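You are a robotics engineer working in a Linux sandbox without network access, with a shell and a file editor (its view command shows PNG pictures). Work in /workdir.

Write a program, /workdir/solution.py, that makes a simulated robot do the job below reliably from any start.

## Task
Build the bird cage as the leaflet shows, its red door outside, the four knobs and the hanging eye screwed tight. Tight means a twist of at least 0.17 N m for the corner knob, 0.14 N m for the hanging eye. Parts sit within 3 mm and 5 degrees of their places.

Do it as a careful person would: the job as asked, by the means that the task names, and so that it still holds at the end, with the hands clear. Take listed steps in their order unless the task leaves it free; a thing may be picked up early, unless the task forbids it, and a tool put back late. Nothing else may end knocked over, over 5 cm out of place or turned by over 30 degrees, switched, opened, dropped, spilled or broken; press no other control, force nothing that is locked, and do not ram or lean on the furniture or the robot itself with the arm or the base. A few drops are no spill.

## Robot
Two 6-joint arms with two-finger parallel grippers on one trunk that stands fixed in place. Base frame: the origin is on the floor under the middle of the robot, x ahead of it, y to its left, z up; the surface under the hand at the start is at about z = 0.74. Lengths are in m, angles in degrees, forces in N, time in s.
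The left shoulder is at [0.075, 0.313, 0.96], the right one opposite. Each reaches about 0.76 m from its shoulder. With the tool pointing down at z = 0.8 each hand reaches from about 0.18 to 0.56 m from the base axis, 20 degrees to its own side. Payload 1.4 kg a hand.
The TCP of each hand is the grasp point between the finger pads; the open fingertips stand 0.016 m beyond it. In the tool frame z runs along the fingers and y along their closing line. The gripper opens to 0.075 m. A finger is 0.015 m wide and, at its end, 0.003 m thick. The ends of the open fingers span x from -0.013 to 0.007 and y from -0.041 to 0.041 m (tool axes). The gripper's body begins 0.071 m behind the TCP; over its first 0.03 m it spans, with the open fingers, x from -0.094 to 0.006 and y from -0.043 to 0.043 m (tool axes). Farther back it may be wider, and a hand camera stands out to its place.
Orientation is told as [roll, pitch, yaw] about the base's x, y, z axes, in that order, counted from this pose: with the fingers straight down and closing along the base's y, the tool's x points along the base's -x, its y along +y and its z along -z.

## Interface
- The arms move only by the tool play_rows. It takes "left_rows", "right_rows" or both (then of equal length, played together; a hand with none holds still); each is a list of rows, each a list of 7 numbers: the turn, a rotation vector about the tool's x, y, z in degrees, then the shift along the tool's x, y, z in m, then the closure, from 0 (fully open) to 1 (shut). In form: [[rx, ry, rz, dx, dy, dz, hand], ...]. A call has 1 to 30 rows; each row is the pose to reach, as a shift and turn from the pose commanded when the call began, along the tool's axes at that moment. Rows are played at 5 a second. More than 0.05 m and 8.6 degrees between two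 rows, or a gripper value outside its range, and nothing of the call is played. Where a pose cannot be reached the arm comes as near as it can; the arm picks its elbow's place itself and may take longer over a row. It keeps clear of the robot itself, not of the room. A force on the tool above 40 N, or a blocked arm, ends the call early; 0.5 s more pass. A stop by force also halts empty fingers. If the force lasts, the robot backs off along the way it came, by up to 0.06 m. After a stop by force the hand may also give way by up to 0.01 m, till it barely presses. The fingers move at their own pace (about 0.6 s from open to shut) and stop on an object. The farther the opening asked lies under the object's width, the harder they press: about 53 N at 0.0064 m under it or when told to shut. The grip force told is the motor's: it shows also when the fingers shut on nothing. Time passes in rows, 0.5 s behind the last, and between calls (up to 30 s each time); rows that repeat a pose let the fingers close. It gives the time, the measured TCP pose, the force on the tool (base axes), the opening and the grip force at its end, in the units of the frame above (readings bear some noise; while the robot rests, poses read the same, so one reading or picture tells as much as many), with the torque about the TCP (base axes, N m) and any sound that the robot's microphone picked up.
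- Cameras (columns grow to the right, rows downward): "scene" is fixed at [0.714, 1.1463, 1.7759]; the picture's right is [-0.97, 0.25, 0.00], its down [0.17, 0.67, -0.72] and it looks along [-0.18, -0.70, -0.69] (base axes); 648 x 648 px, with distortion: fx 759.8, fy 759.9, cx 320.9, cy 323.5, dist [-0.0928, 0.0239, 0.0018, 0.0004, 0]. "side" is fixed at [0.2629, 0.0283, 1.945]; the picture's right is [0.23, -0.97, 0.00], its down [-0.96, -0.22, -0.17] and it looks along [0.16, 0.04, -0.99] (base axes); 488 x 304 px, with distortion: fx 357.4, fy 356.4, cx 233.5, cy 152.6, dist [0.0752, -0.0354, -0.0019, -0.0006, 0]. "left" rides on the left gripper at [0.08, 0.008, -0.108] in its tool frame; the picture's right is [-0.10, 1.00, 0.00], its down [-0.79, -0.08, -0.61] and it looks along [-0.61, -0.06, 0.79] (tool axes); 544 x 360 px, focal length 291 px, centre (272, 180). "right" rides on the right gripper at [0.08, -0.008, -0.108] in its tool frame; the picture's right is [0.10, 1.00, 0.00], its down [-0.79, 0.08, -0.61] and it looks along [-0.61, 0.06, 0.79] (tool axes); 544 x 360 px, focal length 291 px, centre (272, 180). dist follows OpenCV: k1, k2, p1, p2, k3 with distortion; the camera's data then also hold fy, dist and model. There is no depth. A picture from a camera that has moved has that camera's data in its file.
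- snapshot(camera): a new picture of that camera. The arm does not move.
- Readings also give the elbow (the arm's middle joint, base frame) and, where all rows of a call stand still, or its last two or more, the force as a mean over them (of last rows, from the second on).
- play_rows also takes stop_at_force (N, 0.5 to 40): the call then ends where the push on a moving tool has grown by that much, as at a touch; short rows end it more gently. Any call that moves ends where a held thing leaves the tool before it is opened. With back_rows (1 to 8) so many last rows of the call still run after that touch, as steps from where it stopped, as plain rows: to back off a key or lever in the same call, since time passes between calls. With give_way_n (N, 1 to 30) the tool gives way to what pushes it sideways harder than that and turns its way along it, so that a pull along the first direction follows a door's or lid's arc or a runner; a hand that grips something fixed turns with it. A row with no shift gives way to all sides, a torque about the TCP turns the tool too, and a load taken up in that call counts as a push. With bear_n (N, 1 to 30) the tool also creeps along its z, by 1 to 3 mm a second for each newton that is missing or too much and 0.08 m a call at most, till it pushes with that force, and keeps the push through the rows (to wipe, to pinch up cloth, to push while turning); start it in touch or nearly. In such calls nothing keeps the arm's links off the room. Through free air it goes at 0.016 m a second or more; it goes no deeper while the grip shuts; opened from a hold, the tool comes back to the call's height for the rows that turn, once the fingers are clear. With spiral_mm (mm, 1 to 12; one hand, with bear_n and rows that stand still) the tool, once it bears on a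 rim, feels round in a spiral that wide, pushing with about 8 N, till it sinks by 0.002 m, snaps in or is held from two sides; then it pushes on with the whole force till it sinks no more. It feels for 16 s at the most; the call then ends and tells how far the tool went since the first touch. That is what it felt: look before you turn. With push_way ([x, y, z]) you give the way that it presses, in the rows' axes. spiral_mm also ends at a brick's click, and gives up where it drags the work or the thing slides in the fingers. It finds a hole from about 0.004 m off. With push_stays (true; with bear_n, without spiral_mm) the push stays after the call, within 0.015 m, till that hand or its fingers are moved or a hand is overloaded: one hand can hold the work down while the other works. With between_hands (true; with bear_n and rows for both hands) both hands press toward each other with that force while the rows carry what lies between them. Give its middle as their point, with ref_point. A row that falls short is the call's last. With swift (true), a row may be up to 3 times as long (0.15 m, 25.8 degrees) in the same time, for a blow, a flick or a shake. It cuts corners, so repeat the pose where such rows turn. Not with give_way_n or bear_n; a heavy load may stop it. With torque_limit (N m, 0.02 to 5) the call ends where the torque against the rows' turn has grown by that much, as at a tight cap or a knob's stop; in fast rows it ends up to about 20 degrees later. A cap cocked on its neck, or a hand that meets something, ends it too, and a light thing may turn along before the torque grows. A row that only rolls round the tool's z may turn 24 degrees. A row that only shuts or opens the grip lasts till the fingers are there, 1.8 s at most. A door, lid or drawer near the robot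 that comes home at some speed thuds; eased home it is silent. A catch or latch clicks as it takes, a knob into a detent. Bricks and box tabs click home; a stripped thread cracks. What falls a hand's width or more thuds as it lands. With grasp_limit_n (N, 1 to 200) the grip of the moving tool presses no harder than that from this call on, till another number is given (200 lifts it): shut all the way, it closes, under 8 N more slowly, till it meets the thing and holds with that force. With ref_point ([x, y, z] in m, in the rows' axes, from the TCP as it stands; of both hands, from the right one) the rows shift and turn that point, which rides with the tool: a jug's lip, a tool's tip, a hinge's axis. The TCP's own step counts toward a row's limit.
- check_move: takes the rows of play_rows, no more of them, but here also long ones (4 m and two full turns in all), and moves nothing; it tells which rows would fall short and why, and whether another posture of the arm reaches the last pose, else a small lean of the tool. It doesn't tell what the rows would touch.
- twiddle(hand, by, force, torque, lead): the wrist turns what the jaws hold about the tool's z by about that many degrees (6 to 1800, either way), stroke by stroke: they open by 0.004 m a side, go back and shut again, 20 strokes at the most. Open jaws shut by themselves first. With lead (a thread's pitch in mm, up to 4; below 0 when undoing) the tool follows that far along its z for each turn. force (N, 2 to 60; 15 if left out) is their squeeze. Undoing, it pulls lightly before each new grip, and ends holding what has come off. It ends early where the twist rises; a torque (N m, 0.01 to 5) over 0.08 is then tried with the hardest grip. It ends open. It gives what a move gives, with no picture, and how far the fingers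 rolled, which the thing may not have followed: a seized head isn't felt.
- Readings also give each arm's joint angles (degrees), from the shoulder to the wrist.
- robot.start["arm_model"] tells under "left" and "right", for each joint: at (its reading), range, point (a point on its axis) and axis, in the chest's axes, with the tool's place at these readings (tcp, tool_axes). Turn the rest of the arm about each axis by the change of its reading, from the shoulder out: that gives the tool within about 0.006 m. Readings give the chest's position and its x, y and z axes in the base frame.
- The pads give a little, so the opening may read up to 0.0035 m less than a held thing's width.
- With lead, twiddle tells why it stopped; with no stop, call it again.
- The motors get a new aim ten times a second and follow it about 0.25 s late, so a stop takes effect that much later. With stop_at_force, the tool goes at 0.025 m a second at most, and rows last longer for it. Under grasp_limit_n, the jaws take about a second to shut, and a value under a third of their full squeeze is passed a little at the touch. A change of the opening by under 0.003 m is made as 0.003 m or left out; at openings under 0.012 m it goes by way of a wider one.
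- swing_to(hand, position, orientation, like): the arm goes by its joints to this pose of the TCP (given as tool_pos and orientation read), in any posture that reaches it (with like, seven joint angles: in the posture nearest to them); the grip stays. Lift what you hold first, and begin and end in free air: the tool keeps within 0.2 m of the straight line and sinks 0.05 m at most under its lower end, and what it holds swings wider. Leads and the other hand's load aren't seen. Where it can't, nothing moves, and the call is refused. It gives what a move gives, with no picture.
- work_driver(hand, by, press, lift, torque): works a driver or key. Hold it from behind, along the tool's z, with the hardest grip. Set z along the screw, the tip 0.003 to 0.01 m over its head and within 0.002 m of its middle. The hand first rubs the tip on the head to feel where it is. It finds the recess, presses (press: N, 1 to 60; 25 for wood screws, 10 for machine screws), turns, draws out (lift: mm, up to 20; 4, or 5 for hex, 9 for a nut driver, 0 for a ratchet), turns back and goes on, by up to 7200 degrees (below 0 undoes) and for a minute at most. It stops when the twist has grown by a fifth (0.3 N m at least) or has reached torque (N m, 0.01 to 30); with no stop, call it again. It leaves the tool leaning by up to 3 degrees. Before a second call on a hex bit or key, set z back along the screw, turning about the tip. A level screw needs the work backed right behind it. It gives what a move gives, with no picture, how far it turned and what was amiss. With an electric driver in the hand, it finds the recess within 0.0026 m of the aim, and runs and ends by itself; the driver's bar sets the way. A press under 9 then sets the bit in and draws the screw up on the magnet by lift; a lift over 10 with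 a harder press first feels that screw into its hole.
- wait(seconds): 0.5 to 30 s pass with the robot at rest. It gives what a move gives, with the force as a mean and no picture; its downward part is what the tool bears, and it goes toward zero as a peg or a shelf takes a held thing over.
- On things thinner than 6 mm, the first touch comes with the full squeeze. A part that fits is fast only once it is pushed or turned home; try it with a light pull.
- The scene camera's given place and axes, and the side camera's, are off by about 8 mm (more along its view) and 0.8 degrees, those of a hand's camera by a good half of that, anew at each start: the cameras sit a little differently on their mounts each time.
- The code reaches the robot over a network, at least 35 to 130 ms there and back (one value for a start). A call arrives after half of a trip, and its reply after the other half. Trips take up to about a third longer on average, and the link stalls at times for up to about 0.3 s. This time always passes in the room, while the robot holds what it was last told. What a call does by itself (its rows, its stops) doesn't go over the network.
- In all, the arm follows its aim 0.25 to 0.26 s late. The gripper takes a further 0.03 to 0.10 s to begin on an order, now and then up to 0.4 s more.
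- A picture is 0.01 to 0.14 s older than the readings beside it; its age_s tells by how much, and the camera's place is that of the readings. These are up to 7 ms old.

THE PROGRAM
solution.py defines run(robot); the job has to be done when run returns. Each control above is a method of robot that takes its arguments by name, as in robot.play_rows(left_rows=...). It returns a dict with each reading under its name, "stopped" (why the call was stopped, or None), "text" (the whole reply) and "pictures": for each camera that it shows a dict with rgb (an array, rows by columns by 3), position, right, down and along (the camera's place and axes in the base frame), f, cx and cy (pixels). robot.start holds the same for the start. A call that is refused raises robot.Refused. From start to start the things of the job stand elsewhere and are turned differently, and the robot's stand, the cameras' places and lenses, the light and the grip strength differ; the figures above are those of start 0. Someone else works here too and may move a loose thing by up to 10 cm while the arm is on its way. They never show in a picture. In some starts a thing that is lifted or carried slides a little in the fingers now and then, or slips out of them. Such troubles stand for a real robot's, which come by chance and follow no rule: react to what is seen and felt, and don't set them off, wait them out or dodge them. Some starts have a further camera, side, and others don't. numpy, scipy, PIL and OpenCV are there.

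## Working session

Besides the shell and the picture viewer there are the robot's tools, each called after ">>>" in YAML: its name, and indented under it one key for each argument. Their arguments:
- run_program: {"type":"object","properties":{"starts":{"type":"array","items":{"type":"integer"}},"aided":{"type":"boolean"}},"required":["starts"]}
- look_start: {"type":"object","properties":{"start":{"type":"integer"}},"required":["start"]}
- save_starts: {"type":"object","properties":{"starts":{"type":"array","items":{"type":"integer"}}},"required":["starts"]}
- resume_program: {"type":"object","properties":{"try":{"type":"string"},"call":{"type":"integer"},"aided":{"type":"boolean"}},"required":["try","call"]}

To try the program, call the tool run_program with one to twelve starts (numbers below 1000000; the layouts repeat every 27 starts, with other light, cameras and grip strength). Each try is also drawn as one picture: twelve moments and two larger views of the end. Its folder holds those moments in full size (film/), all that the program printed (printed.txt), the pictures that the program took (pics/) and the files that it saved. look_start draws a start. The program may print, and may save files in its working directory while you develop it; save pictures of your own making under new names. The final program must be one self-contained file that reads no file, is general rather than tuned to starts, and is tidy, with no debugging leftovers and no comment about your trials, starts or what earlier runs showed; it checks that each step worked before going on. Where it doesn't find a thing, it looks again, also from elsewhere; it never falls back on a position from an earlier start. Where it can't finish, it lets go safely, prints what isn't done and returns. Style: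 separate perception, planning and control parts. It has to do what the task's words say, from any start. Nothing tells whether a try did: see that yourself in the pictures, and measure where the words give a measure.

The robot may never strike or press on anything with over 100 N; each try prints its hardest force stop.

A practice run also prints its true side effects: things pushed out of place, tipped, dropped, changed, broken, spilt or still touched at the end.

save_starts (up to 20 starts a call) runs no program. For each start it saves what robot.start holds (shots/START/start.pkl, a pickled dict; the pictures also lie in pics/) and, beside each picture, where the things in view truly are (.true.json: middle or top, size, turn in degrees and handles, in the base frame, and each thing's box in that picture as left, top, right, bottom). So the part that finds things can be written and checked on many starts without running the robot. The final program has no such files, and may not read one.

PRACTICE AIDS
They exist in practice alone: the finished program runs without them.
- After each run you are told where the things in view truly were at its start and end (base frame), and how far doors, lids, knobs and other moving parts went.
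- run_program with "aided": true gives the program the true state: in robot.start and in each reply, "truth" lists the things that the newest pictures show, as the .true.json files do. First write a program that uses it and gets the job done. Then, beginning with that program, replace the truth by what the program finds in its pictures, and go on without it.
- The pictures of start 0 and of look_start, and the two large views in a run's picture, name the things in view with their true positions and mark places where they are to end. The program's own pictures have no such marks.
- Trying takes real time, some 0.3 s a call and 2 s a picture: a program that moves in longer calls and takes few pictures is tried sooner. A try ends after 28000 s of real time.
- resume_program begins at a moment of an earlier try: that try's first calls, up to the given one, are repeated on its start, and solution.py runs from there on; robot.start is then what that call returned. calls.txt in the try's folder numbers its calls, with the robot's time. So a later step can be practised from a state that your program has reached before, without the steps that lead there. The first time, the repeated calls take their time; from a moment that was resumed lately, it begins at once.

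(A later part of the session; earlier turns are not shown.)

>>> run_program:
  starts: [105,96,95,106,85,107,92,54]
  aided: true

```text
start 105: the program ran to its end; ended at 1626 s after 702 calls; force stops 0; side effects: none; picture: runs/041_start105/film.png
truly, at the start (base frame, m): cage base middle [0.565, 0.146, 0.838], turned -24.0 degrees; cage floor insert middle [0.395, -0.135, 0.753], turned -90.0 degrees; short cage panel middle [0.45, 0.38, 0.823], turned -90.0 degrees; short cage panel middle [0.51, 0.38, 0.823], turned -90.0 degrees; doorway cage panel middle [0.565, 0.38, 0.823], turned -90.0 degrees; long cage panel middle [0.63, 0.38, 0.823], turned -90.0 degrees; cage door middle [0.743, 0.381, 0.745], turned -159.0 degrees; corner post middle [0.38, 0.465, 0.828], turned -90.0 degrees; corner post middle [0.38, 0.408, 0.828], turned -90.0 degrees; corner post middle [0.38, 0.351, 0.828], turned -90.0 degrees; corner post middle [0.38, 0.294, 0.828], turned -90.0 degrees; perch middle [0.43, 0.528, 0.787], turned -90.0 degrees; seed cup middle [0.403, -0.274, 0.755], turned 130.0 degrees; perch middle [0.51, 0.528, 0.787], turned -90.0 degrees; seed cup middle [0.525, -0.418, 0.755], turned 98.0 degrees; cage roof middle [0.594, -0.162, 0.771], turned 174.0 degrees
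truly, at the end (base frame, m): cage base middle [0.402, -0.008, 0.838], turned 72.0 degrees; cage floor insert middle [0.402, -0.008, 0.768], turned 72.0 degrees; short cage panel middle [0.433, 0.087, 0.838], turned 162.0 degrees; short cage panel middle [0.371, -0.104, 0.838], turned 162.0 degrees; doorway cage panel middle [0.331, 0.016, 0.838], turned -108.0 degrees; long cage panel middle [0.469, -0.03, 0.838], turned -108.0 degrees; cage door middle [0.746, 0.365, 0.754], turned -113.0 degrees; corner post middle [0.367, 0.11, 0.835], turned -108.0 degrees; corner post middle [0.303, -0.081, 0.835], turned 158.0 degrees; corner post middle [0.5, 0.065, 0.835], turned 163.0 degrees; corner post middle [0.437, -0.125, 0.835], turned 161.0 degrees; perch middle [0.414, -0.042, 0.798], turned 162.0 degrees; seed cup middle [0.354, -0.055, 0.774], turned -104.0 degrees; perch middle [0.389, 0.025, 0.798], turned 162.0 degrees; seed cup middle [0.45, 0.039, 0.774], turned 127.0 degrees; cage roof middle [0.594, -0.162, 0.771], turned 174.0 degrees
Stopped because there is no way to bring the door to its place. Not in place or not tight: door, roof, knob 2, knob 4, knob 1, knob 3, eye.

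start 96: the program ran to its end; ended at 2007 s after 850 calls; force stops 0; side effects: none; picture: runs/041_start96/film.png
truly, at the start (base frame, m): cage base middle [0.523, 0.156, 0.838], turned 13.0 degrees; cage floor insert middle [0.378, -0.158, 0.753], turned 5.0 degrees; short cage panel middle [0.45, 0.43, 0.823], turned -90.0 degrees; short cage panel middle [0.51, 0.43, 0.823], turned -90.0 degrees; doorway cage panel middle [0.565, 0.43, 0.823], turned -90.0 degrees; long cage panel middle [0.63, 0.43, 0.823], turned -90.0 degrees; cage door middle [0.737, 0.459, 0.745], turned 150.0 degrees; corner post middle [0.38, 0.515, 0.828], turned -90.0 degrees; corner post middle [0.38, 0.458, 0.828], turned -90.0 degrees; corner post middle [0.38, 0.401, 0.828], turned -90.0 degrees; corner post middle [0.38, 0.344, 0.828], turned -90.0 degrees; perch middle [0.43, 0.578, 0.787], turned -90.0 degrees; seed cup middle [0.383, -0.278, 0.755], turned -125.0 degrees; perch middle [0.51, 0.578, 0.787], turned -90.0 degrees; seed cup middle [0.361, -0.025, 0.755], turned -81.0 degrees; cage roof middle [0.644, -0.182, 0.771], turned 21.0 degrees
truly, at the end (base frame, m): cage base middle [0.398, 0.0, 0.838], turned 70.0 degrees; cage floor insert middle [0.397, -0.001, 0.768], turned 70.0 degrees; short cage panel middle [0.431, 0.093, 0.838], turned 160.0 degrees; short cage panel middle [0.364, -0.095, 0.838], turned 160.0 degrees; doorway cage panel middle [0.327, 0.025, 0.838], turned -110.0 degrees; long cage panel middle [0.464, -0.025, 0.838], turned -109.0 degrees; cage door middle [0.695, 0.424, 0.745], turned -166.0 degrees; corner post middle [0.365, 0.117, 0.835], turned -110.0 degrees; corner post middle [0.298, -0.071, 0.835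], turned 163.0 degrees; corner post middle [0.497, 0.07, 0.835], turned 160.0 degrees; corner post middle [0.43, -0.118, 0.835], turned 163.0 degrees; perch middle [0.408, -0.035, 0.798], turned 160.0 degrees; seed cup middle [0.446, 0.045, 0.774], turned -140.0 degrees; perch middle [0.385, 0.033, 0.798], turned 160.0 degrees; seed cup middle [0.347, -0.047, 0.774], turned 179.0 degrees; cage roof middle [0.644, -0.182, 0.771], turned 21.0 degrees
Stopped because there is no way to bring the door to its place. Not in place or not tight: door, roof, knob 4, knob 1, knob 3, knob 2, eye.

start 95: the program ran to its end; ended at 3897 s after 1467 calls; force stops 0; side effects: none; picture: runs/041_start95/film.png
truly, at the start (base frame, m): cage base middle [0.481, 0.085, 0.838], turned -93.0 degrees; cage floor insert middle [0.313, -0.249, 0.753], turned 82.0 degrees; short cage panel middle [0.4, 0.33, 0.823], turned -90.0 degrees; short cage panel middle [0.46, 0.33, 0.823], turned -90.0 degrees; doorway cage panel middle [0.515, 0.33, 0.823], turned -90.0 degrees; long cage panel middle [0.58, 0.33, 0.823], turned -90.0 degrees; cage door middle [0.71, 0.305, 0.745], turned -162.0 degrees; corner post middle [0.33, 0.415, 0.828], turned -90.0 degrees; corner post middle [0.33, 0.358, 0.828], turned -90.0 degrees; corner post middle [0.33, 0.301, 0.828], turned -90.0 degrees; corner post middle [0.33, 0.244, 0.828], turned -90.0 degrees; perch middle [0.38, 0.478, 0.787], turned -90.0 degrees; seed cup middle [0.474, -0.427, 0.755], turned 35.0 degrees; perch middle [0.46, 0.478, 0.787], turned -90.0 degrees; seed cup middle [0.277, -0.427, 0.755], turned 137.0 degrees; cage roof middle [0.551, -0.21, 0.771], turned 121.0 degrees
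truly, at the end (base frame, m): cage base middle [0.408, 0.038, 0.838], turned -134.0 degrees; cage floor insert middle [0.407, 0.038, 0.768], turned 46.0 degrees; short cage panel middle [0.477, 0.109, 0.838], turned 136.0 degrees; short cage panel middle [0.337, -0.034, 0.838], turned 136.0 degrees; doorway cage panel middle [0.354, 0.09, 0.838], turned -134.0 degrees; long cage panel middle [0.457, -0.011, 0.838], turned -134.0 degrees; cage door middle [0.346, 0.098, 0.808], turned -134.0 degrees; corner post middle [0.428, 0.158, 0.835], turned -134.0 degrees; corner post middle [0.288, 0.015, 0.835], turned -134.0 degrees; corner post middle [0.528, 0.06, 0.835], turned 136.0 degrees; corner post middle [0.387, -0.083, 0.835], turned -134.0 degrees; perch middle [0.403, 0.003, 0.798], turned 136.0 degrees; seed cup middle [0.47, 0.06, 0.774], turned 73.0 degrees; perch middle [0.411, 0.074, 0.798], turned 135.0 degrees; seed cup middle [0.342, 0.017, 0.774], turned 46.0 degrees; cage roof middle [0.406, 0.038, 0.946], turned -135.0 degrees
The cage is built; its knobs and its eye are tight.

start 106: the program ran to its end; ended at 3403 s after 1248 calls; force stops 0; side effects: none; picture: runs/041_start106/film.png
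truly, at the start (base frame, m): cage base middle [0.513, 0.109, 0.838], turned -93.0 degrees; cage floor insert middle [0.393, -0.143, 0.753], turned -91.0 degrees; short cage panel middle [0.45, 0.38, 0.823], turned -90.0 degrees; short cage panel middle [0.51, 0.38, 0.823], turned -90.0 degrees; doorway cage panel middle [0.565, 0.38, 0.823], turned -90.0 degrees; long cage panel middle [0.63, 0.38, 0.823], turned -90.0 degrees; cage door middle [0.742, 0.382, 0.745], turned -179.0 degrees; corner post middle [0.38, 0.465, 0.828], turned -90.0 degrees; corner post middle [0.38, 0.408, 0.828], turned -90.0 degrees; corner post middle [0.38, 0.351, 0.828], turned -90.0 degrees; corner post middle [0.38, 0.294, 0.828], turned -90.0 degrees; perch middle [0.43, 0.528, 0.787], turned -90.0 degrees; seed cup middle [0.415, -0.387, 0.755], turned -148.0 degrees; perch middle [0.51, 0.528, 0.787], turned -90.0 degrees; seed cup middle [0.588, -0.295, 0.755], turned 14.0 degrees; cage roof middle [0.609, -0.134, 0.771], turned -171.0 degrees
truly, at the end (base frame, m): cage base middle [0.399, 0.012, 0.838], turned -110.0 degrees; cage floor insert middle [0.399, 0.012, 0.768], turned 70.0 degrees; short cage panel middle [0.432, 0.105, 0.838], turned 160.0 degrees; short cage panel middle [0.365, -0.083, 0.838], turned 160.0 degrees; doorway cage panel middle [0.328, 0.037, 0.838], turned -110.0 degrees; long cage panel middle [0.464, -0.012, 0.838], turned -110.0 degrees; cage door middle [0.317, 0.041, 0.808], turned -110.0 degrees; corner post middle [0.367, 0.13, 0.835], turned -111.0 degrees; corner post middle [0.299, -0.059, 0.835], turned -108.0 degrees; corner post middle [0.498, 0.082, 0.835], turned 160.0 degrees; corner post middle [0.431, -0.106, 0.835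], turned 160.0 degrees; perch middle [0.41, -0.022, 0.798], turned 160.0 degrees; seed cup middle [0.448, 0.058, 0.774], turned -121.0 degrees; perch middle [0.387, 0.045, 0.798], turned 161.0 degrees; seed cup middle [0.35, -0.034, 0.774], turned 125.0 degrees; cage roof middle [0.398, 0.013, 0.946], turned -110.0 degrees
The cage is built; its knobs and its eye are tight.

start 85: the program ran to its end; ended at 985 s after 417 calls; force stops 0; side effects: none; picture: runs/041_start85/film.png
truly, at the start (base frame, m): cage base middle [0.569, 0.089, 0.838], turned -178.0 degrees; cage floor insert middle [0.31, -0.167, 0.753], turned -90.0 degrees; short cage panel middle [0.4, 0.33, 0.823], turned -90.0 degrees; short cage panel middle [0.46, 0.33, 0.823], turned -90.0 degrees; doorway cage panel middle [0.515, 0.33, 0.823], turned -90.0 degrees; long cage panel middle [0.58, 0.33, 0.823], turned -90.0 degrees; cage door middle [0.704, 0.353, 0.745], turned 49.0 degrees; corner post middle [0.33, 0.415, 0.828], turned -90.0 degrees; corner post middle [0.33, 0.358, 0.828], turned -90.0 degrees; corner post middle [0.33, 0.301, 0.828], turned -90.0 degrees; corner post middle [0.33, 0.244, 0.828], turned -90.0 degrees; perch middle [0.38, 0.478, 0.787], turned -90.0 degrees; seed cup middle [0.308, -0.313, 0.755], turned 147.0 degrees; perch middle [0.46, 0.478, 0.787], turned -90.0 degrees; seed cup middle [0.542, -0.408, 0.755], turned 128.0 degrees; cage roof middle [0.555, -0.183, 0.771], turned 179.0 degrees
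truly, at the end (base frame, m): cage base middle [0.403, -0.005, 0.838], turned -108.0 degrees; cage floor insert middle [0.403, -0.004, 0.768], turned -108.0 degrees; short cage panel middle [0.4, 0.33, 0.823], turned -90.0 degrees; short cage panel middle [0.46, 0.33, 0.823], turned -90.0 degrees; doorway cage panel middle [0.515, 0.33, 0.823], turned -90.0 degrees; long cage panel middle [0.58, 0.33, 0.823], turned -90.0 degrees; cage door middle [0.704, 0.353, 0.745], turned 49.0 degrees; corner post middle [0.33, 0.415, 0.828], turned -90.0 degrees; corner post middle [0.33, 0.358, 0.828], turned -90.0 degrees; corner post middle [0.33, 0.301, 0.828], turned -90.0 degrees; corner post middle [0.399, -0.07, 0.783], turned -70.0 degrees; perch middle [0.416, -0.038, 0.798], turned 163.0 degrees; seed cup middle [0.356, -0.051, 0.774], turned 174.0 degrees; perch middle [0.391, 0.029, 0.798], turned 162.0 degrees; seed cup middle [0.451, 0.044, 0.774], turned 152.0 degrees; cage roof middle [0.564, -0.156, 0.771], turned -118.0 degrees
Stopped because there is no way to bring the post 1 to its place. Not in place or not tight: post 1, post 2, post 3, post 4, short 1, short 2, long, doorway, door, roof, knob 4, knob 1, knob 2, knob 3, eye.

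start 107: the program ran to its end; ended at 4004 s after 1545 calls; force stops 0; side effects: none; picture: runs/041_start107/film.png
truly, at the start (base frame, m): cage base middle [0.627, 0.119, 0.838], turned 104.0 degrees; cage floor insert middle [0.437, -0.168, 0.753], turned -86.0 degrees; short cage panel middle [0.45, 0.38, 0.823], turned -90.0 degrees; short cage panel middle [0.51, 0.38, 0.823], turned -90.0 degrees; doorway cage panel middle [0.565, 0.38, 0.823], turned -90.0 degrees; long cage panel middle [0.63, 0.38, 0.823], turned -90.0 degrees; cage door middle [0.598, 0.643, 0.745], turned 21.0 degrees; corner post middle [0.38, 0.465, 0.828], turned -90.0 degrees; corner post middle [0.38, 0.408, 0.828], turned -90.0 degrees; corner post middle [0.38, 0.351, 0.828], turned -90.0 degrees; corner post middle [0.38, 0.294, 0.828], turned -90.0 degrees; perch middle [0.43, 0.528, 0.787], turned -90.0 degrees; seed cup middle [0.588, -0.402, 0.755], turned -37.0 degrees; perch middle [0.51, 0.528, 0.787], turned -90.0 degrees; seed cup middle [0.342, -0.04, 0.755], turned 167.0 degrees; cage roof middle [0.623, -0.169, 0.771], turned 81.0 degrees
truly, at the end (base frame, m): cage base middle [0.395, -0.049, 0.838], turned 62.0 degrees; cage floor insert middle [0.395, -0.049, 0.768], turned -118.0 degrees; short cage panel middle [0.441, 0.039, 0.838], turned 152.0 degrees; short cage panel middle [0.348, -0.138, 0.838], turned 152.0 degrees; doorway cage panel middle [0.328, -0.014, 0.838], turned -118.0 degrees; long cage panel middle [0.456, -0.082, 0.838], turned -118.0 degrees; cage door middle [0.318, -0.008, 0.808], turned -118.0 degrees; corner post middle [0.38, 0.072, 0.835], turned -118.0 degrees; corner post middle [0.286,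 -0.105, 0.835], turned 155.0 degrees; corner post middle [0.503, 0.007, 0.835], turned 152.0 degrees; corner post middle [0.41, -0.17, 0.835], turned 153.0 degrees; perch middle [0.388, -0.014, 0.798], turned 152.0 degrees; seed cup middle [0.45, -0.01, 0.774], turned 17.0 degrees; perch middle [0.401, -0.084, 0.798], turned 152.0 degrees; seed cup middle [0.339, -0.087, 0.774], turned 101.0 degrees; cage roof middle [0.394, -0.049, 0.946], turned 62.0 degrees
The cage is built; its knobs and its eye are tight.

start 92: the program ran to its end; ended at 3688 s after 1496 calls; force stops 0; side effects: none; picture: runs/041_start92/film.png
truly, at the start (base frame, m): cage base middle [0.56, 0.094, 0.838], turned -92.0 degrees; cage floor insert middle [0.428, -0.178, 0.753], turned -95.0 degrees; short cage panel middle [0.5, 0.38, 0.823], turned -90.0 degrees; short cage panel middle [0.56, 0.38, 0.823], turned -90.0 degrees; doorway cage panel middle [0.615, 0.38, 0.823], turned -90.0 degrees; long cage panel middle [0.68, 0.38, 0.823], turned -90.0 degrees; cage door middle [0.427, 0.61, 0.745], turned -150.0 degrees; corner post middle [0.43, 0.465, 0.828], turned -90.0 degrees; corner post middle [0.43, 0.408, 0.828], turned -90.0 degrees; corner post middle [0.43, 0.351, 0.828], turned -90.0 degrees; corner post middle [0.43, 0.294, 0.828], turned -90.0 degrees; perch middle [0.48, 0.528, 0.787], turned -90.0 degrees; seed cup middle [0.367, -0.366, 0.755], turned -41.0 degrees; perch middle [0.56, 0.528, 0.787], turned -90.0 degrees; seed cup middle [0.57, -0.387, 0.755], turned 84.0 degrees; cage roof middle [0.614, -0.178, 0.771], turned -90.0 degrees
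truly, at the end (base frame, m): cage base middle [0.422, 0.004, 0.838], turned -116.0 degrees; cage floor insert middle [0.422, 0.003, 0.768], turned -116.0 degrees; short cage panel middle [0.467, 0.093, 0.838], turned 154.0 degrees; short cage panel middle [0.38, -0.086, 0.838], turned -26.0 degrees; doorway cage panel middle [0.355, 0.037, 0.838], turned -115.0 degrees; long cage panel middle [0.486, -0.027, 0.838], turned -116.0 degrees; cage door middle [0.346, 0.043, 0.808], turned -115.0 degrees; corner post middle [0.403, 0.125, 0.835], turned -119.0 degrees; corner post middle [0.316, -0.056, 0.835], turned -116.0 degrees; corner post middle [0.529, 0.063, 0.835], turned 154.0 degrees; corner post middle [0.442, -0.117, 0.835], turned 154.0 degrees; perch middle [0.43, -0.031, 0.798], turned 153.0 degrees; seed cup middle [0.368, -0.037, 0.774], turned 108.0 degrees; perch middle [0.415, 0.038, 0.798], turned 154.0 degrees; seed cup middle [0.476, 0.044, 0.774], turned 106.0 degrees; cage roof middle [0.423, 0.003, 0.946], turned -116.0 degrees
The cage is built; its knobs and its eye are tight.

start 54: the program ran to its end; ended at 4435 s after 1791 calls; force stops 0; side effects: none; picture: runs/041_start54/film.png
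truly, at the start (base frame, m): cage base middle [0.56, 0.186, 0.838], turned 28.0 degrees; cage floor insert middle [0.395, -0.085, 0.753], turned -90.0 degrees; short cage panel middle [0.45, 0.43, 0.823], turned -90.0 degrees; short cage panel middle [0.51, 0.43, 0.823], turned -90.0 degrees; doorway cage panel middle [0.565, 0.43, 0.823], turned -90.0 degrees; long cage panel middle [0.63, 0.43, 0.823], turned -90.0 degrees; cage door middle [0.57, 0.566, 0.753], turned 143.0 degrees; corner post middle [0.38, 0.515, 0.828], turned -90.0 degrees; corner post middle [0.38, 0.458, 0.828], turned -90.0 degrees; corner post middle [0.38, 0.401, 0.828], turned -90.0 degrees; corner post middle [0.38, 0.344, 0.828], turned -90.0 degrees; perch middle [0.43, 0.578, 0.787], turned -90.0 degrees; seed cup middle [0.476, -0.306, 0.755], turned 52.0 degrees; perch middle [0.51, 0.578, 0.787], turned -90.0 degrees; seed cup middle [0.376, -0.309, 0.755], turned 93.0 degrees; cage roof middle [0.565, -0.113, 0.771], turned -87.0 degrees
truly, at the end (base frame, m): cage base middle [0.396, -0.002, 0.838], turned 70.0 degrees; cage floor insert middle [0.395, -0.002, 0.768], turned 70.0 degrees; short cage panel middle [0.431, 0.091, 0.838], turned 160.0 degrees; short cage panel middle [0.362, -0.097, 0.838], turned 160.0 degrees; doorway cage panel middle [0.326, 0.023, 0.838], turned -110.0 degrees; long cage panel middle [0.462, -0.027, 0.838], turned -110.0 degrees; cage door middle [0.315, 0.027, 0.808], turned -110.0 degrees; corner post middle [0.365, 0.116, 0.835], turned -109.0 degrees; corner post middle [0.296, -0.072, 0.835], turned 160.0 degrees; corner post middle [0.497, 0.067, 0.835], turned 160.0 degrees; corner post middle [0.428, -0.121, 0.835], turned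 160.0 degrees; perch middle [0.406, -0.036, 0.798], turned 160.0 degrees; seed cup middle [0.445, 0.044, 0.774], turned 72.0 degrees; perch middle [0.384, 0.032, 0.798], turned 160.0 degrees; seed cup middle [0.346, -0.048, 0.774], turned -160.0 degrees; cage roof middle [0.396, -0.003, 0.946], turned -110.0 degrees
The cage is built; its knobs and its eye are tight.
```

```bash
cd /workdir/dev; ./S 041 | head -80; wc -c ../src/*.py
```

```text
== 041_start105
[57] survey;[87] knob 1;[117] knob 4;[117] !! there is no way to set tray aside;[121] !! there is no way to set tray aside;[154] tray;[181] base;[181] tray;[218] cup 1;[254] cup 2;[286] perch 1;[327] perch 2;[363] post 1;[390] post 2;[419] post 3;[447] post 4;[479] short 1;[510] short 2;[527] doorway;[554] long;[598] doorway;[598] !! there is no way to bring door to its place;[602] !! there is no way to set door aside;[609] !! left hand does not get to door;[612] !! there is no way to bring door to its place;[613] !! there is no way to set door aside;[623] door;[623] !! there is no way to bring door to its place;[625] !! there is no way to set door aside;[632] !! left hand does not get to door;[635] !! there is no way to bring door to its place;[636] !! there is no way to set door aside;[646] door;[646] !! there is no way to bring door to its place;[651] !! door is not as it was thought to be;[653] !! there is no way to bring door to its place;[654] !! there is no way to set door aside;[662] !! left hand does not get to door;[666] !! there is no way to bring door to its place;[667] !! there is no way to set door aside;[674] !! left hand does not get to door;[682] !! door is not where it was;[694] found door [745.95 366.33 752.05] [755.61 377.61 743.75] 90;[694] !! there is no way to bring door to its place;[695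] !! there is no way to set door aside;[699] !! door is not as it was thought to be;[701] !! there is no way to bring door to its place;

== 041_start106
[57] survey;[75] knob 1;[91] knob 2;[109] knob 3;[126] tray;[148] base;[181] tray;[219] cup 1;[259] cup 2;[301] perch 1;[331] perch 2;[366] post 1;[394] post 2;[422] post 3;[452] post 4;[483] short 1;[514] short 2;[531] doorway;[559] long;[602] doorway;[602] !! there is no way to bring door to its place;[607] !! there is no way to set door aside;[619] door;[619] !! there is no way to bring door to its place;[638] door;[682] door;[725] roof;[809] STOPPED stopped in row 17 (right hand): torque grew by amount asked; commanded pose ;[812] STOPPED stopped in row 7 (right hand): torque grew by amount asked; commanded pose i;[817] knob 3;[899] STOPPED stopped in row 16 (right hand): torque grew by amount asked; commanded pose ;[903] STOPPED stopped in row 5 (right hand): torque grew by amount asked; commanded pose i;[908] knob 2;[952] !! left hand does not get to knob 1;[1034] STOPPED stopped in row 5 (left hand): torque grew by amount asked; commanded pose i;[1037] STOPPED stopped in row 6 (left hand): torque grew by amount asked; commanded pose i;[1042] knob 1;[1119] STOPPED stopped in row 20 (left hand): torque grew by amount asked; commanded pose ;[1122] STOPPED stopped in row 5 (left hand): torque grew by amount asked; commanded pose i;[1127] knob 4;[1221] STOPPED stopped in row 14 (right hand): torque grew by amount asked; commanded pose;[1231] STOPPED stopped in row 6 (left hand): torque grew by amount asked; commanded pose i;[1242] STOPPED stopped in row 6 (right hand): torque grew by amount asked; commanded pose ;[1247] eye;

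== 041_start107
[50] survey;[54] !! knob 1 is not as it was thought to be;[73] knob 1;[89] knob 3;[105] cup 2;[105] !! there is no way to set tray aside;[108] !! there is no way to set tray aside;[144] tray;[168] base;[168] tray;[204] cup 1;[242] STOPPED stopped in row 17 (right hand): arm was blocked (hand on something outside);;[242] !! right arm was stopped: stopped in row 17 (right hand): arm was blocked (hand on s;[245] STOPPED stopped in row 5 (right hand): arm was blocked (hand on something outside); ;[258] !! right hand does not get to cup 2;[340] !! cup 2 does not go in;[394] cup 2;[427] perch 1;[460] perch 2;[492] post 1;[525] post 2;[555] post 3;[587] post 4;[619] short 1;[654] short 2;[671] doorway;[699] long;[743] doorway;[743] !! there is no way to bring door to its place;[755] !! left hand missed door;[770] found door [590.48 684.95 744.49] [594.56 648.91 744.51] 69;[830] door;[866] roof;[870] !! knob 4 is not as it was thought to be;[877] NOTE right hand out of reach, approached as far as arm can row 8 (row 8: arm would m;[878] !! knob 4 is not as it was thought to be;[955] STOPPED stopped in row 16 (right hand): torque grew by amount asked; commanded pose ;[958] STOPPED stopped in row 5 (right hand): torque grew by amount asked; commanded pose i;[963] knob 4;[1061] STOPPED stopped in row 17 (right hand): torque grew by amount asked; commanded pose;[1065] STOPPED stopped in row 6 (right hand): torque grew by amount asked; commanded pose ;[1070] knob 3;[1070] !! there is no way to bring knob 1 to its place;[1075] !! knob 1 is not where it was;[1086] NOTE right hand out of reach, approached as far as arm can row 25 (row 25: arm woul;[1087] !! right arm was stopped: it would meet robot;[1109] found knob 1 [ 335.97 -170.89  752.  ] [ 334.76 -171.91  752.64] 90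;[1109] !! there is no way to bring knob 1 to its place;[1129] knob 1;[1243] STOPPED stopped in row 6 (right hand): torque grew by amount asked; commanded pose ;[1246] STOPPED stopped in row 9 (right hand): torque grew by amount asked; commanded pose ;[1251] knob 1;[1342] STOPPED stopped in row 17 (left hand): torque grew by amount asked; commanded pose ;[1346] STOPPED stopped in row 5 (left hand): torque grew by amount asked; commanded pose i;[1351] knob 2;[1490] STOPPED stopped in row 17 (right hand): held thing left tool; commanded pose is now;[1499] STOPPED stopped in row 24 (right hand): held thing left tool; commanded pose is now;[1505] !! eye is not as it was thought to be;[1519] STOPPED stopped in row 7 (right hand): torque grew by amount asked; commanded pose ;[1529] STOPPED stopped in row 7 (left hand): torque grew by amount asked; commanded pose i;[1539] STOPPED stopped in row 6 (left hand): torque grew by amount asked; commanded pose i;[1544] eye;

== 041_start54
[51] survey;[84] knob 2;[101] knob 3;[101] !! there is no way to set tray aside;[104] !! there is no way to set tray aside;[105] !! there is no way to set tray aside;[106] !! there is no way to set tray aside;[125] roof;[155] tray;[179] base;[179] tray;[216] cup 1;[263] cup 2;[295] perch 1;[326] perch 2;[359] post 1;[387] post 2;[417] post 3;[447] post 4;[517] short 1;[548] short 2;[565] doorway;[596] long;[610] STOPPED stopped in row 13 (right hand): arm was blocked (forearm on something outsid;[610] !! right arm was stopped: stopped in row 13 (right hand): arm was blocked (forearm o;[644] doorway;[644] !! there is no way to bring door to its place;[656] !! left hand missed door;[672] found door [570.34 567.22 752.49] [567.68 567.66 752.93] 69;[672] !! there is no way to bring door to its place;[680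] !! left hand missed door;[695] found door [565.44 563.71 752.49] [570.47 567.91 752.84] 69;[739] door;[779] !! roof is not down in its seat;[816] !! roof is not down in its seat;[852] !! roof is not down in its seat;[866] !! left hand missed roof;[899] found roof [392.79  -4.82 952.54] [392.76  -4.4  952.53] 1;[927] !! roof is not down in its seat;[965] !! roof is not down in its seat;[998] !! roof is not down in its seat;[1036] !! roof is not down in its seat;[1071] !! roof is not down in its seat;[1110] roof;[1210] STOPPED stopped in row 17 (left hand): torque grew by amount asked; commanded pose ;[1214] STOPPED stopped in row 5 (left hand): torque grew by amount asked; commanded pose i;[1219] knob 2;[1311] STOPPED stopped in row 16 (right hand): torque grew by amount asked; commanded pose;[1315] STOPPED stopped in row 4 (right hand): torque grew by amount asked; commanded pose ;[1320] knob 3;[1392] STOPPED stopped in row 21 (left hand): torque grew by amount asked; commanded pose ;[1396] STOPPED stopped in row 5 (left hand): torque grew by amount asked; commanded pose i;[1401] knob 1;[1401] !! there is no way to bring knob 4 to its place;[1421] knob 4;[1533] STOPPED stopped in row 6 (right hand): torque grew by amount asked; commanded pose ;[1537] STOPPED stopped in row 5 (right hand): torque grew by amount asked; commanded pose ;[1542] knob 4;[1542] !! there is no way to bring eye to its place;[1560] eye;[1636] !! eye does not go in;[1732] STOPPED stopped in row 16 (left hand): held thing left tool; commanded pose is now ;[1742] STOPPED stopped in row 3 (left hand): held thing left tool; commanded pose is now m;[1753] STOPPED stopped in row 2 (left hand): held thing left tool; commanded pose is now m;[1775] STOPPED stopped in row 6 (right hand): torque grew by amount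 asked; commanded pose ;[1785] STOPPED stopped in row 6 (right hand): torque grew by amount asked; commanded pose ;[1790] eye;

== 041_start85
[53] survey;[69] knob 1;[86] knob 3;[118] knob 4;[134] tray;[149] roof;[175] base;[214] tray;[252] cup 1;[267] NOTE left hand out of reach, approached as far as arm can row 29 (row 29: arm would ;[268] !! left arm was stopped: it would meet robot;[298] cup 2;[331] perch 1;[365] perch 2;[377] !! post 1 slipped out;[378] NOTE heard thud;[400] found post 1 [391.57 -76.19 773.4 ] [ 435.19 -123.62 1043.07] 90;[400] !! there is no way to bring post 1 to its place;[401] !! there is no way to set post 1 aside;[402] !! there is no way to bring post 1 to its place;[403] !! there is no way to set post 1 aside;[404] !! there is no way to bring post 1 to its place;[405] !! there is no way to set post 1 aside;[406] !! there is no way to bring post 1 to its place;[407] !! there is no way to set post 1 aside;[408] !! there is no way to bring post 1 to its place;[409] !! there is no way to set post 1 aside;[410] !! there is no way to bring post 1 to its place;[411] !! there is no way to set post 1 aside;[412] !! there is no way to bring post 1 to its place;[413] !! there is no way to set post 1 aside;[414] !! there is no way to bring post 1 to its place;[415] !! there is no way to set post 1 aside;[416] !! there is no way to bring post 1 to its place;

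== 041_start92
[53] survey;[57] !! knob 1 is not as it was thought to be;[78] knob 1;[78] !! there is no way to set knob 2 aside;[80] !! there is no way to set knob 2 aside;[97] knob 3;[128] eye;[128] !! there is no way to set tray aside;[130] !! there is no way to set tray aside;[164] tray;[188] base;[204] knob 2;[204] tray;[238] cup 1;[276] cup 2;[308] perch 1;[354] perch 2;[385] post 1;[412] post 2;[441] post 3;[480] !! post 4 is not down in its seat;[491] !! right hand missed post 4;[507] found post 4 [380.31 106.59 843.4 ] [407.82 116.15 851.67] 0;[510] !! post 4 is not as it was thought to be;[520] !! right hand missed post 4;[534] found post 4 [391.33 117.54 835.08] [390.94 123.56 841.19] 0;[534] post 4;[564] short 1;[621] short 2;[638] doorway;[666] long;[695] doorway;[739] door;[775] roof;[985] STOPPED stopped in row 8 (left hand): torque grew by amount asked; commanded pose is;[989] STOPPED stopped in row 5 (left hand): torque grew by amount asked; commanded pose is;[996] knob 4;[1112] STOPPED stopped in row 6 (right hand): torque grew by amount asked; commanded pose ;[1118] STOPPED stopped in row 5 (right hand): torque grew by amount asked; commanded pose ;[1127] knob 3;[1256] STOPPED stopped in row 15 (right hand): torque grew by amount asked; commanded pose;[1259] STOPPED stopped in row 5 (right hand): torque grew by amount asked; commanded pose ;[1268] knob 1;[1351] STOPPED stopped in row 19 (left hand): torque grew by amount asked; commanded pose ;[1354] STOPPED stopped in row 5 (left hand): torque grew by amount asked; commanded pose i;[1359] knob 2;[1449] STOPPED stopped in row 14 (right hand): held thing left tool; commanded pose is now;[1458] STOPPED stopped in row 10 (right hand): held thing left tool; commanded pose is now;[1478] STOPPED stopped in row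 18 (left hand): torque grew by amount asked; commanded pose ;[1490] STOPPED stopped in row 5 (left hand): torque grew by amount asked; commanded pose i;[1495] eye;

== 041_start95
[49] survey;[57] !! right hand missed knob 1;[74] found knob 1 [664.84  41.69 752.  ] [621.84  14.73 749.47] 90;[83] !! left hand missed knob 1;[105] knob 2;[120] knob 3;[136] knob 4;[159] base;[214] tray;[252] cup 1;[291] cup 2;[323] perch 1;[351] perch 2;[409] post 1;[438] post 2;[467] post 3;[497] post 4;[530] short 1;[561] short 2;[578] doorway;[606] long;[651] doorway;[651] !! there is no way to bring door to its place;[662] STOPPED stopped in row 1 (left hand): held thing left tool; commanded pose is now me;[663] !! left hand missed door;[675] found door [710.78 270.49 744.49] [710.26 302.26 743.58] 69;[736] door;[782] roof;[800] found knob 4 [ 328.27 -119.21  755.05] [ 328.61 -118.38  754.95] 0;[889] STOPPED stopped in row 19 (right hand): torque grew by amount asked; commanded pose ;[892] STOPPED stopped in row 10 (right hand): torque grew by amount asked; commanded pose ;[897] knob 3;[978] STOPPED stopped in row 18 (right hand): torque grew by amount asked; commanded pose ;[981] STOPPED stopped in row 9 (right hand): torque grew by amount asked; commanded pose i;[990] knob 2;[1081] STOPPED stopped in row 18 (left hand): torque grew by amount asked; commanded pose ;[1084] STOPPED stopped in row 5 (left hand): torque grew by amount asked; commanded pose i;[1089] knob 4;[1103] found knob 1 [672.57  35.61 752.  ] [663.96  43.33 753.5 ] 90;[1103] !! there is no way to bring knob 1 to its place;[1113] !! right hand missed knob 1;[1129] found knob 1 [702.01  35.12 752.  ] [671.54  32.84 751.33] 90;[1129] !! there is no way to bring knob 1 to its place;[1130] !! there is no way to set knob 1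 aside;[1142] knob 1;[1142] !! there is no way to bring knob 1 to its place;[1161] knob 1;[1235] STOPPED stopped in row 18 (left hand): torque grew by amount asked; commanded pose ;[1239] STOPPED stopped in row 6 (left hand): torque grew by amount asked; commanded pose i;[1244] knob 1;[1346] !! eye does not go in;[1453] STOPPED stopped in row 2 (right hand): torque grew by amount asked; commanded pose ;[1464] eye;

== 041_start96
[52] survey;[68] knob 1;[76] !! right hand missed knob 2;[90] found knob 2 [654.52  17.07 755.05] [633.16  10.54 750.74] 0;[94] !! knob 2 is not as it was thought to be;[131] knob 3;[147] found tray [ 405.47 -179.29  753.  ] [ 371.3  -159.69  753.05] 0;[164] cup 2;[164] !! there is no way to set tray aside;[166] !! there is no way to set tray aside;[219] tray;[239] found knob 2 [659.41  16.6  752.  ] [652.41  13.23 750.34] 90;[263] base;[281] !! right hand does not get to knob 2;[294] !! right hand does not get to knob 2;[299] tray;[309] NOTE right hand out of reach, approached as far as arm can row 27 (row 27: arm would;[310] REFUSED swing_to it found no way there; nothing moved;[310] !! right arm was stopped: it would meet robot;[314] NOTE right hand out of reach, approached as far as arm can row 1 (row 1: arm would m;[315] REFUSED swing_to it found no way there; nothing moved;[315] !! right arm was stopped: it would meet robot;[319] NOTE right hand out of reach, approached as far as arm can row 1 (row 1: arm would m;[320] REFUSED swing_to it found no way there; nothing moved;[320] !! right arm was stopped: it would meet robot;[324] NOTE right hand out of reach, approached as far as arm can row 1 (row 1: arm would m;[348] cup 1;[386] cup 2;[415] perch 1;[446] perch 2;[478] post 1;[507] post 2;[537] post 3;[569] post 4;[601] short 1;[632] short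 2;[649] doorway;[678] long;[724] doorway;[724] !! there is no way to bring door to its place;[728] !! there is no way to set door aside;[735] !! left hand does not get to door;[738] !! there is no way to bring door to its place;[739] !! there is no way to set door aside;[749] door;[749] !! there is no way to bring door to its place;[751] !! there is no way to set door aside;[762] door;[762] !! there is no way to bring door to its place;[764] !! there is no way to set door aside;[776] door;[776] !! there is no way to bring door to its place;[779] !! there is no way to set door aside;[791] door;[791] !! there is no way to bring door to its place;[794] !! there is no way to set door aside;[805] door;[805] !! there is no way to bring door to its place;[807] !! there is no way to set door aside;[818] door;[818] !! there is no way to bring door to its place;[820] !! there is no way to set door aside;[832] door;[832] !! there is no way to bring door to its place;[835] !! there is no way to set door aside;[847] door;[847] !! there is no way to bring door to its place;

  3647 ../src/a_geom.py
  8625 ../src/b_shape.py
  7413 ../src/c_arm.py
 19700 ../src/d_see.py
 14099 ../src/e_kit.py
 21398 ../src/f_world.py
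 15522 ../src/g_find.py
 34371 ../src/h_plan.py
 10598 ../src/i_ctrl.py
 20401 ../src/j_job.py
 11949 ../src/k_fit.py
  7058 ../src/l_job.py
174781 total
```

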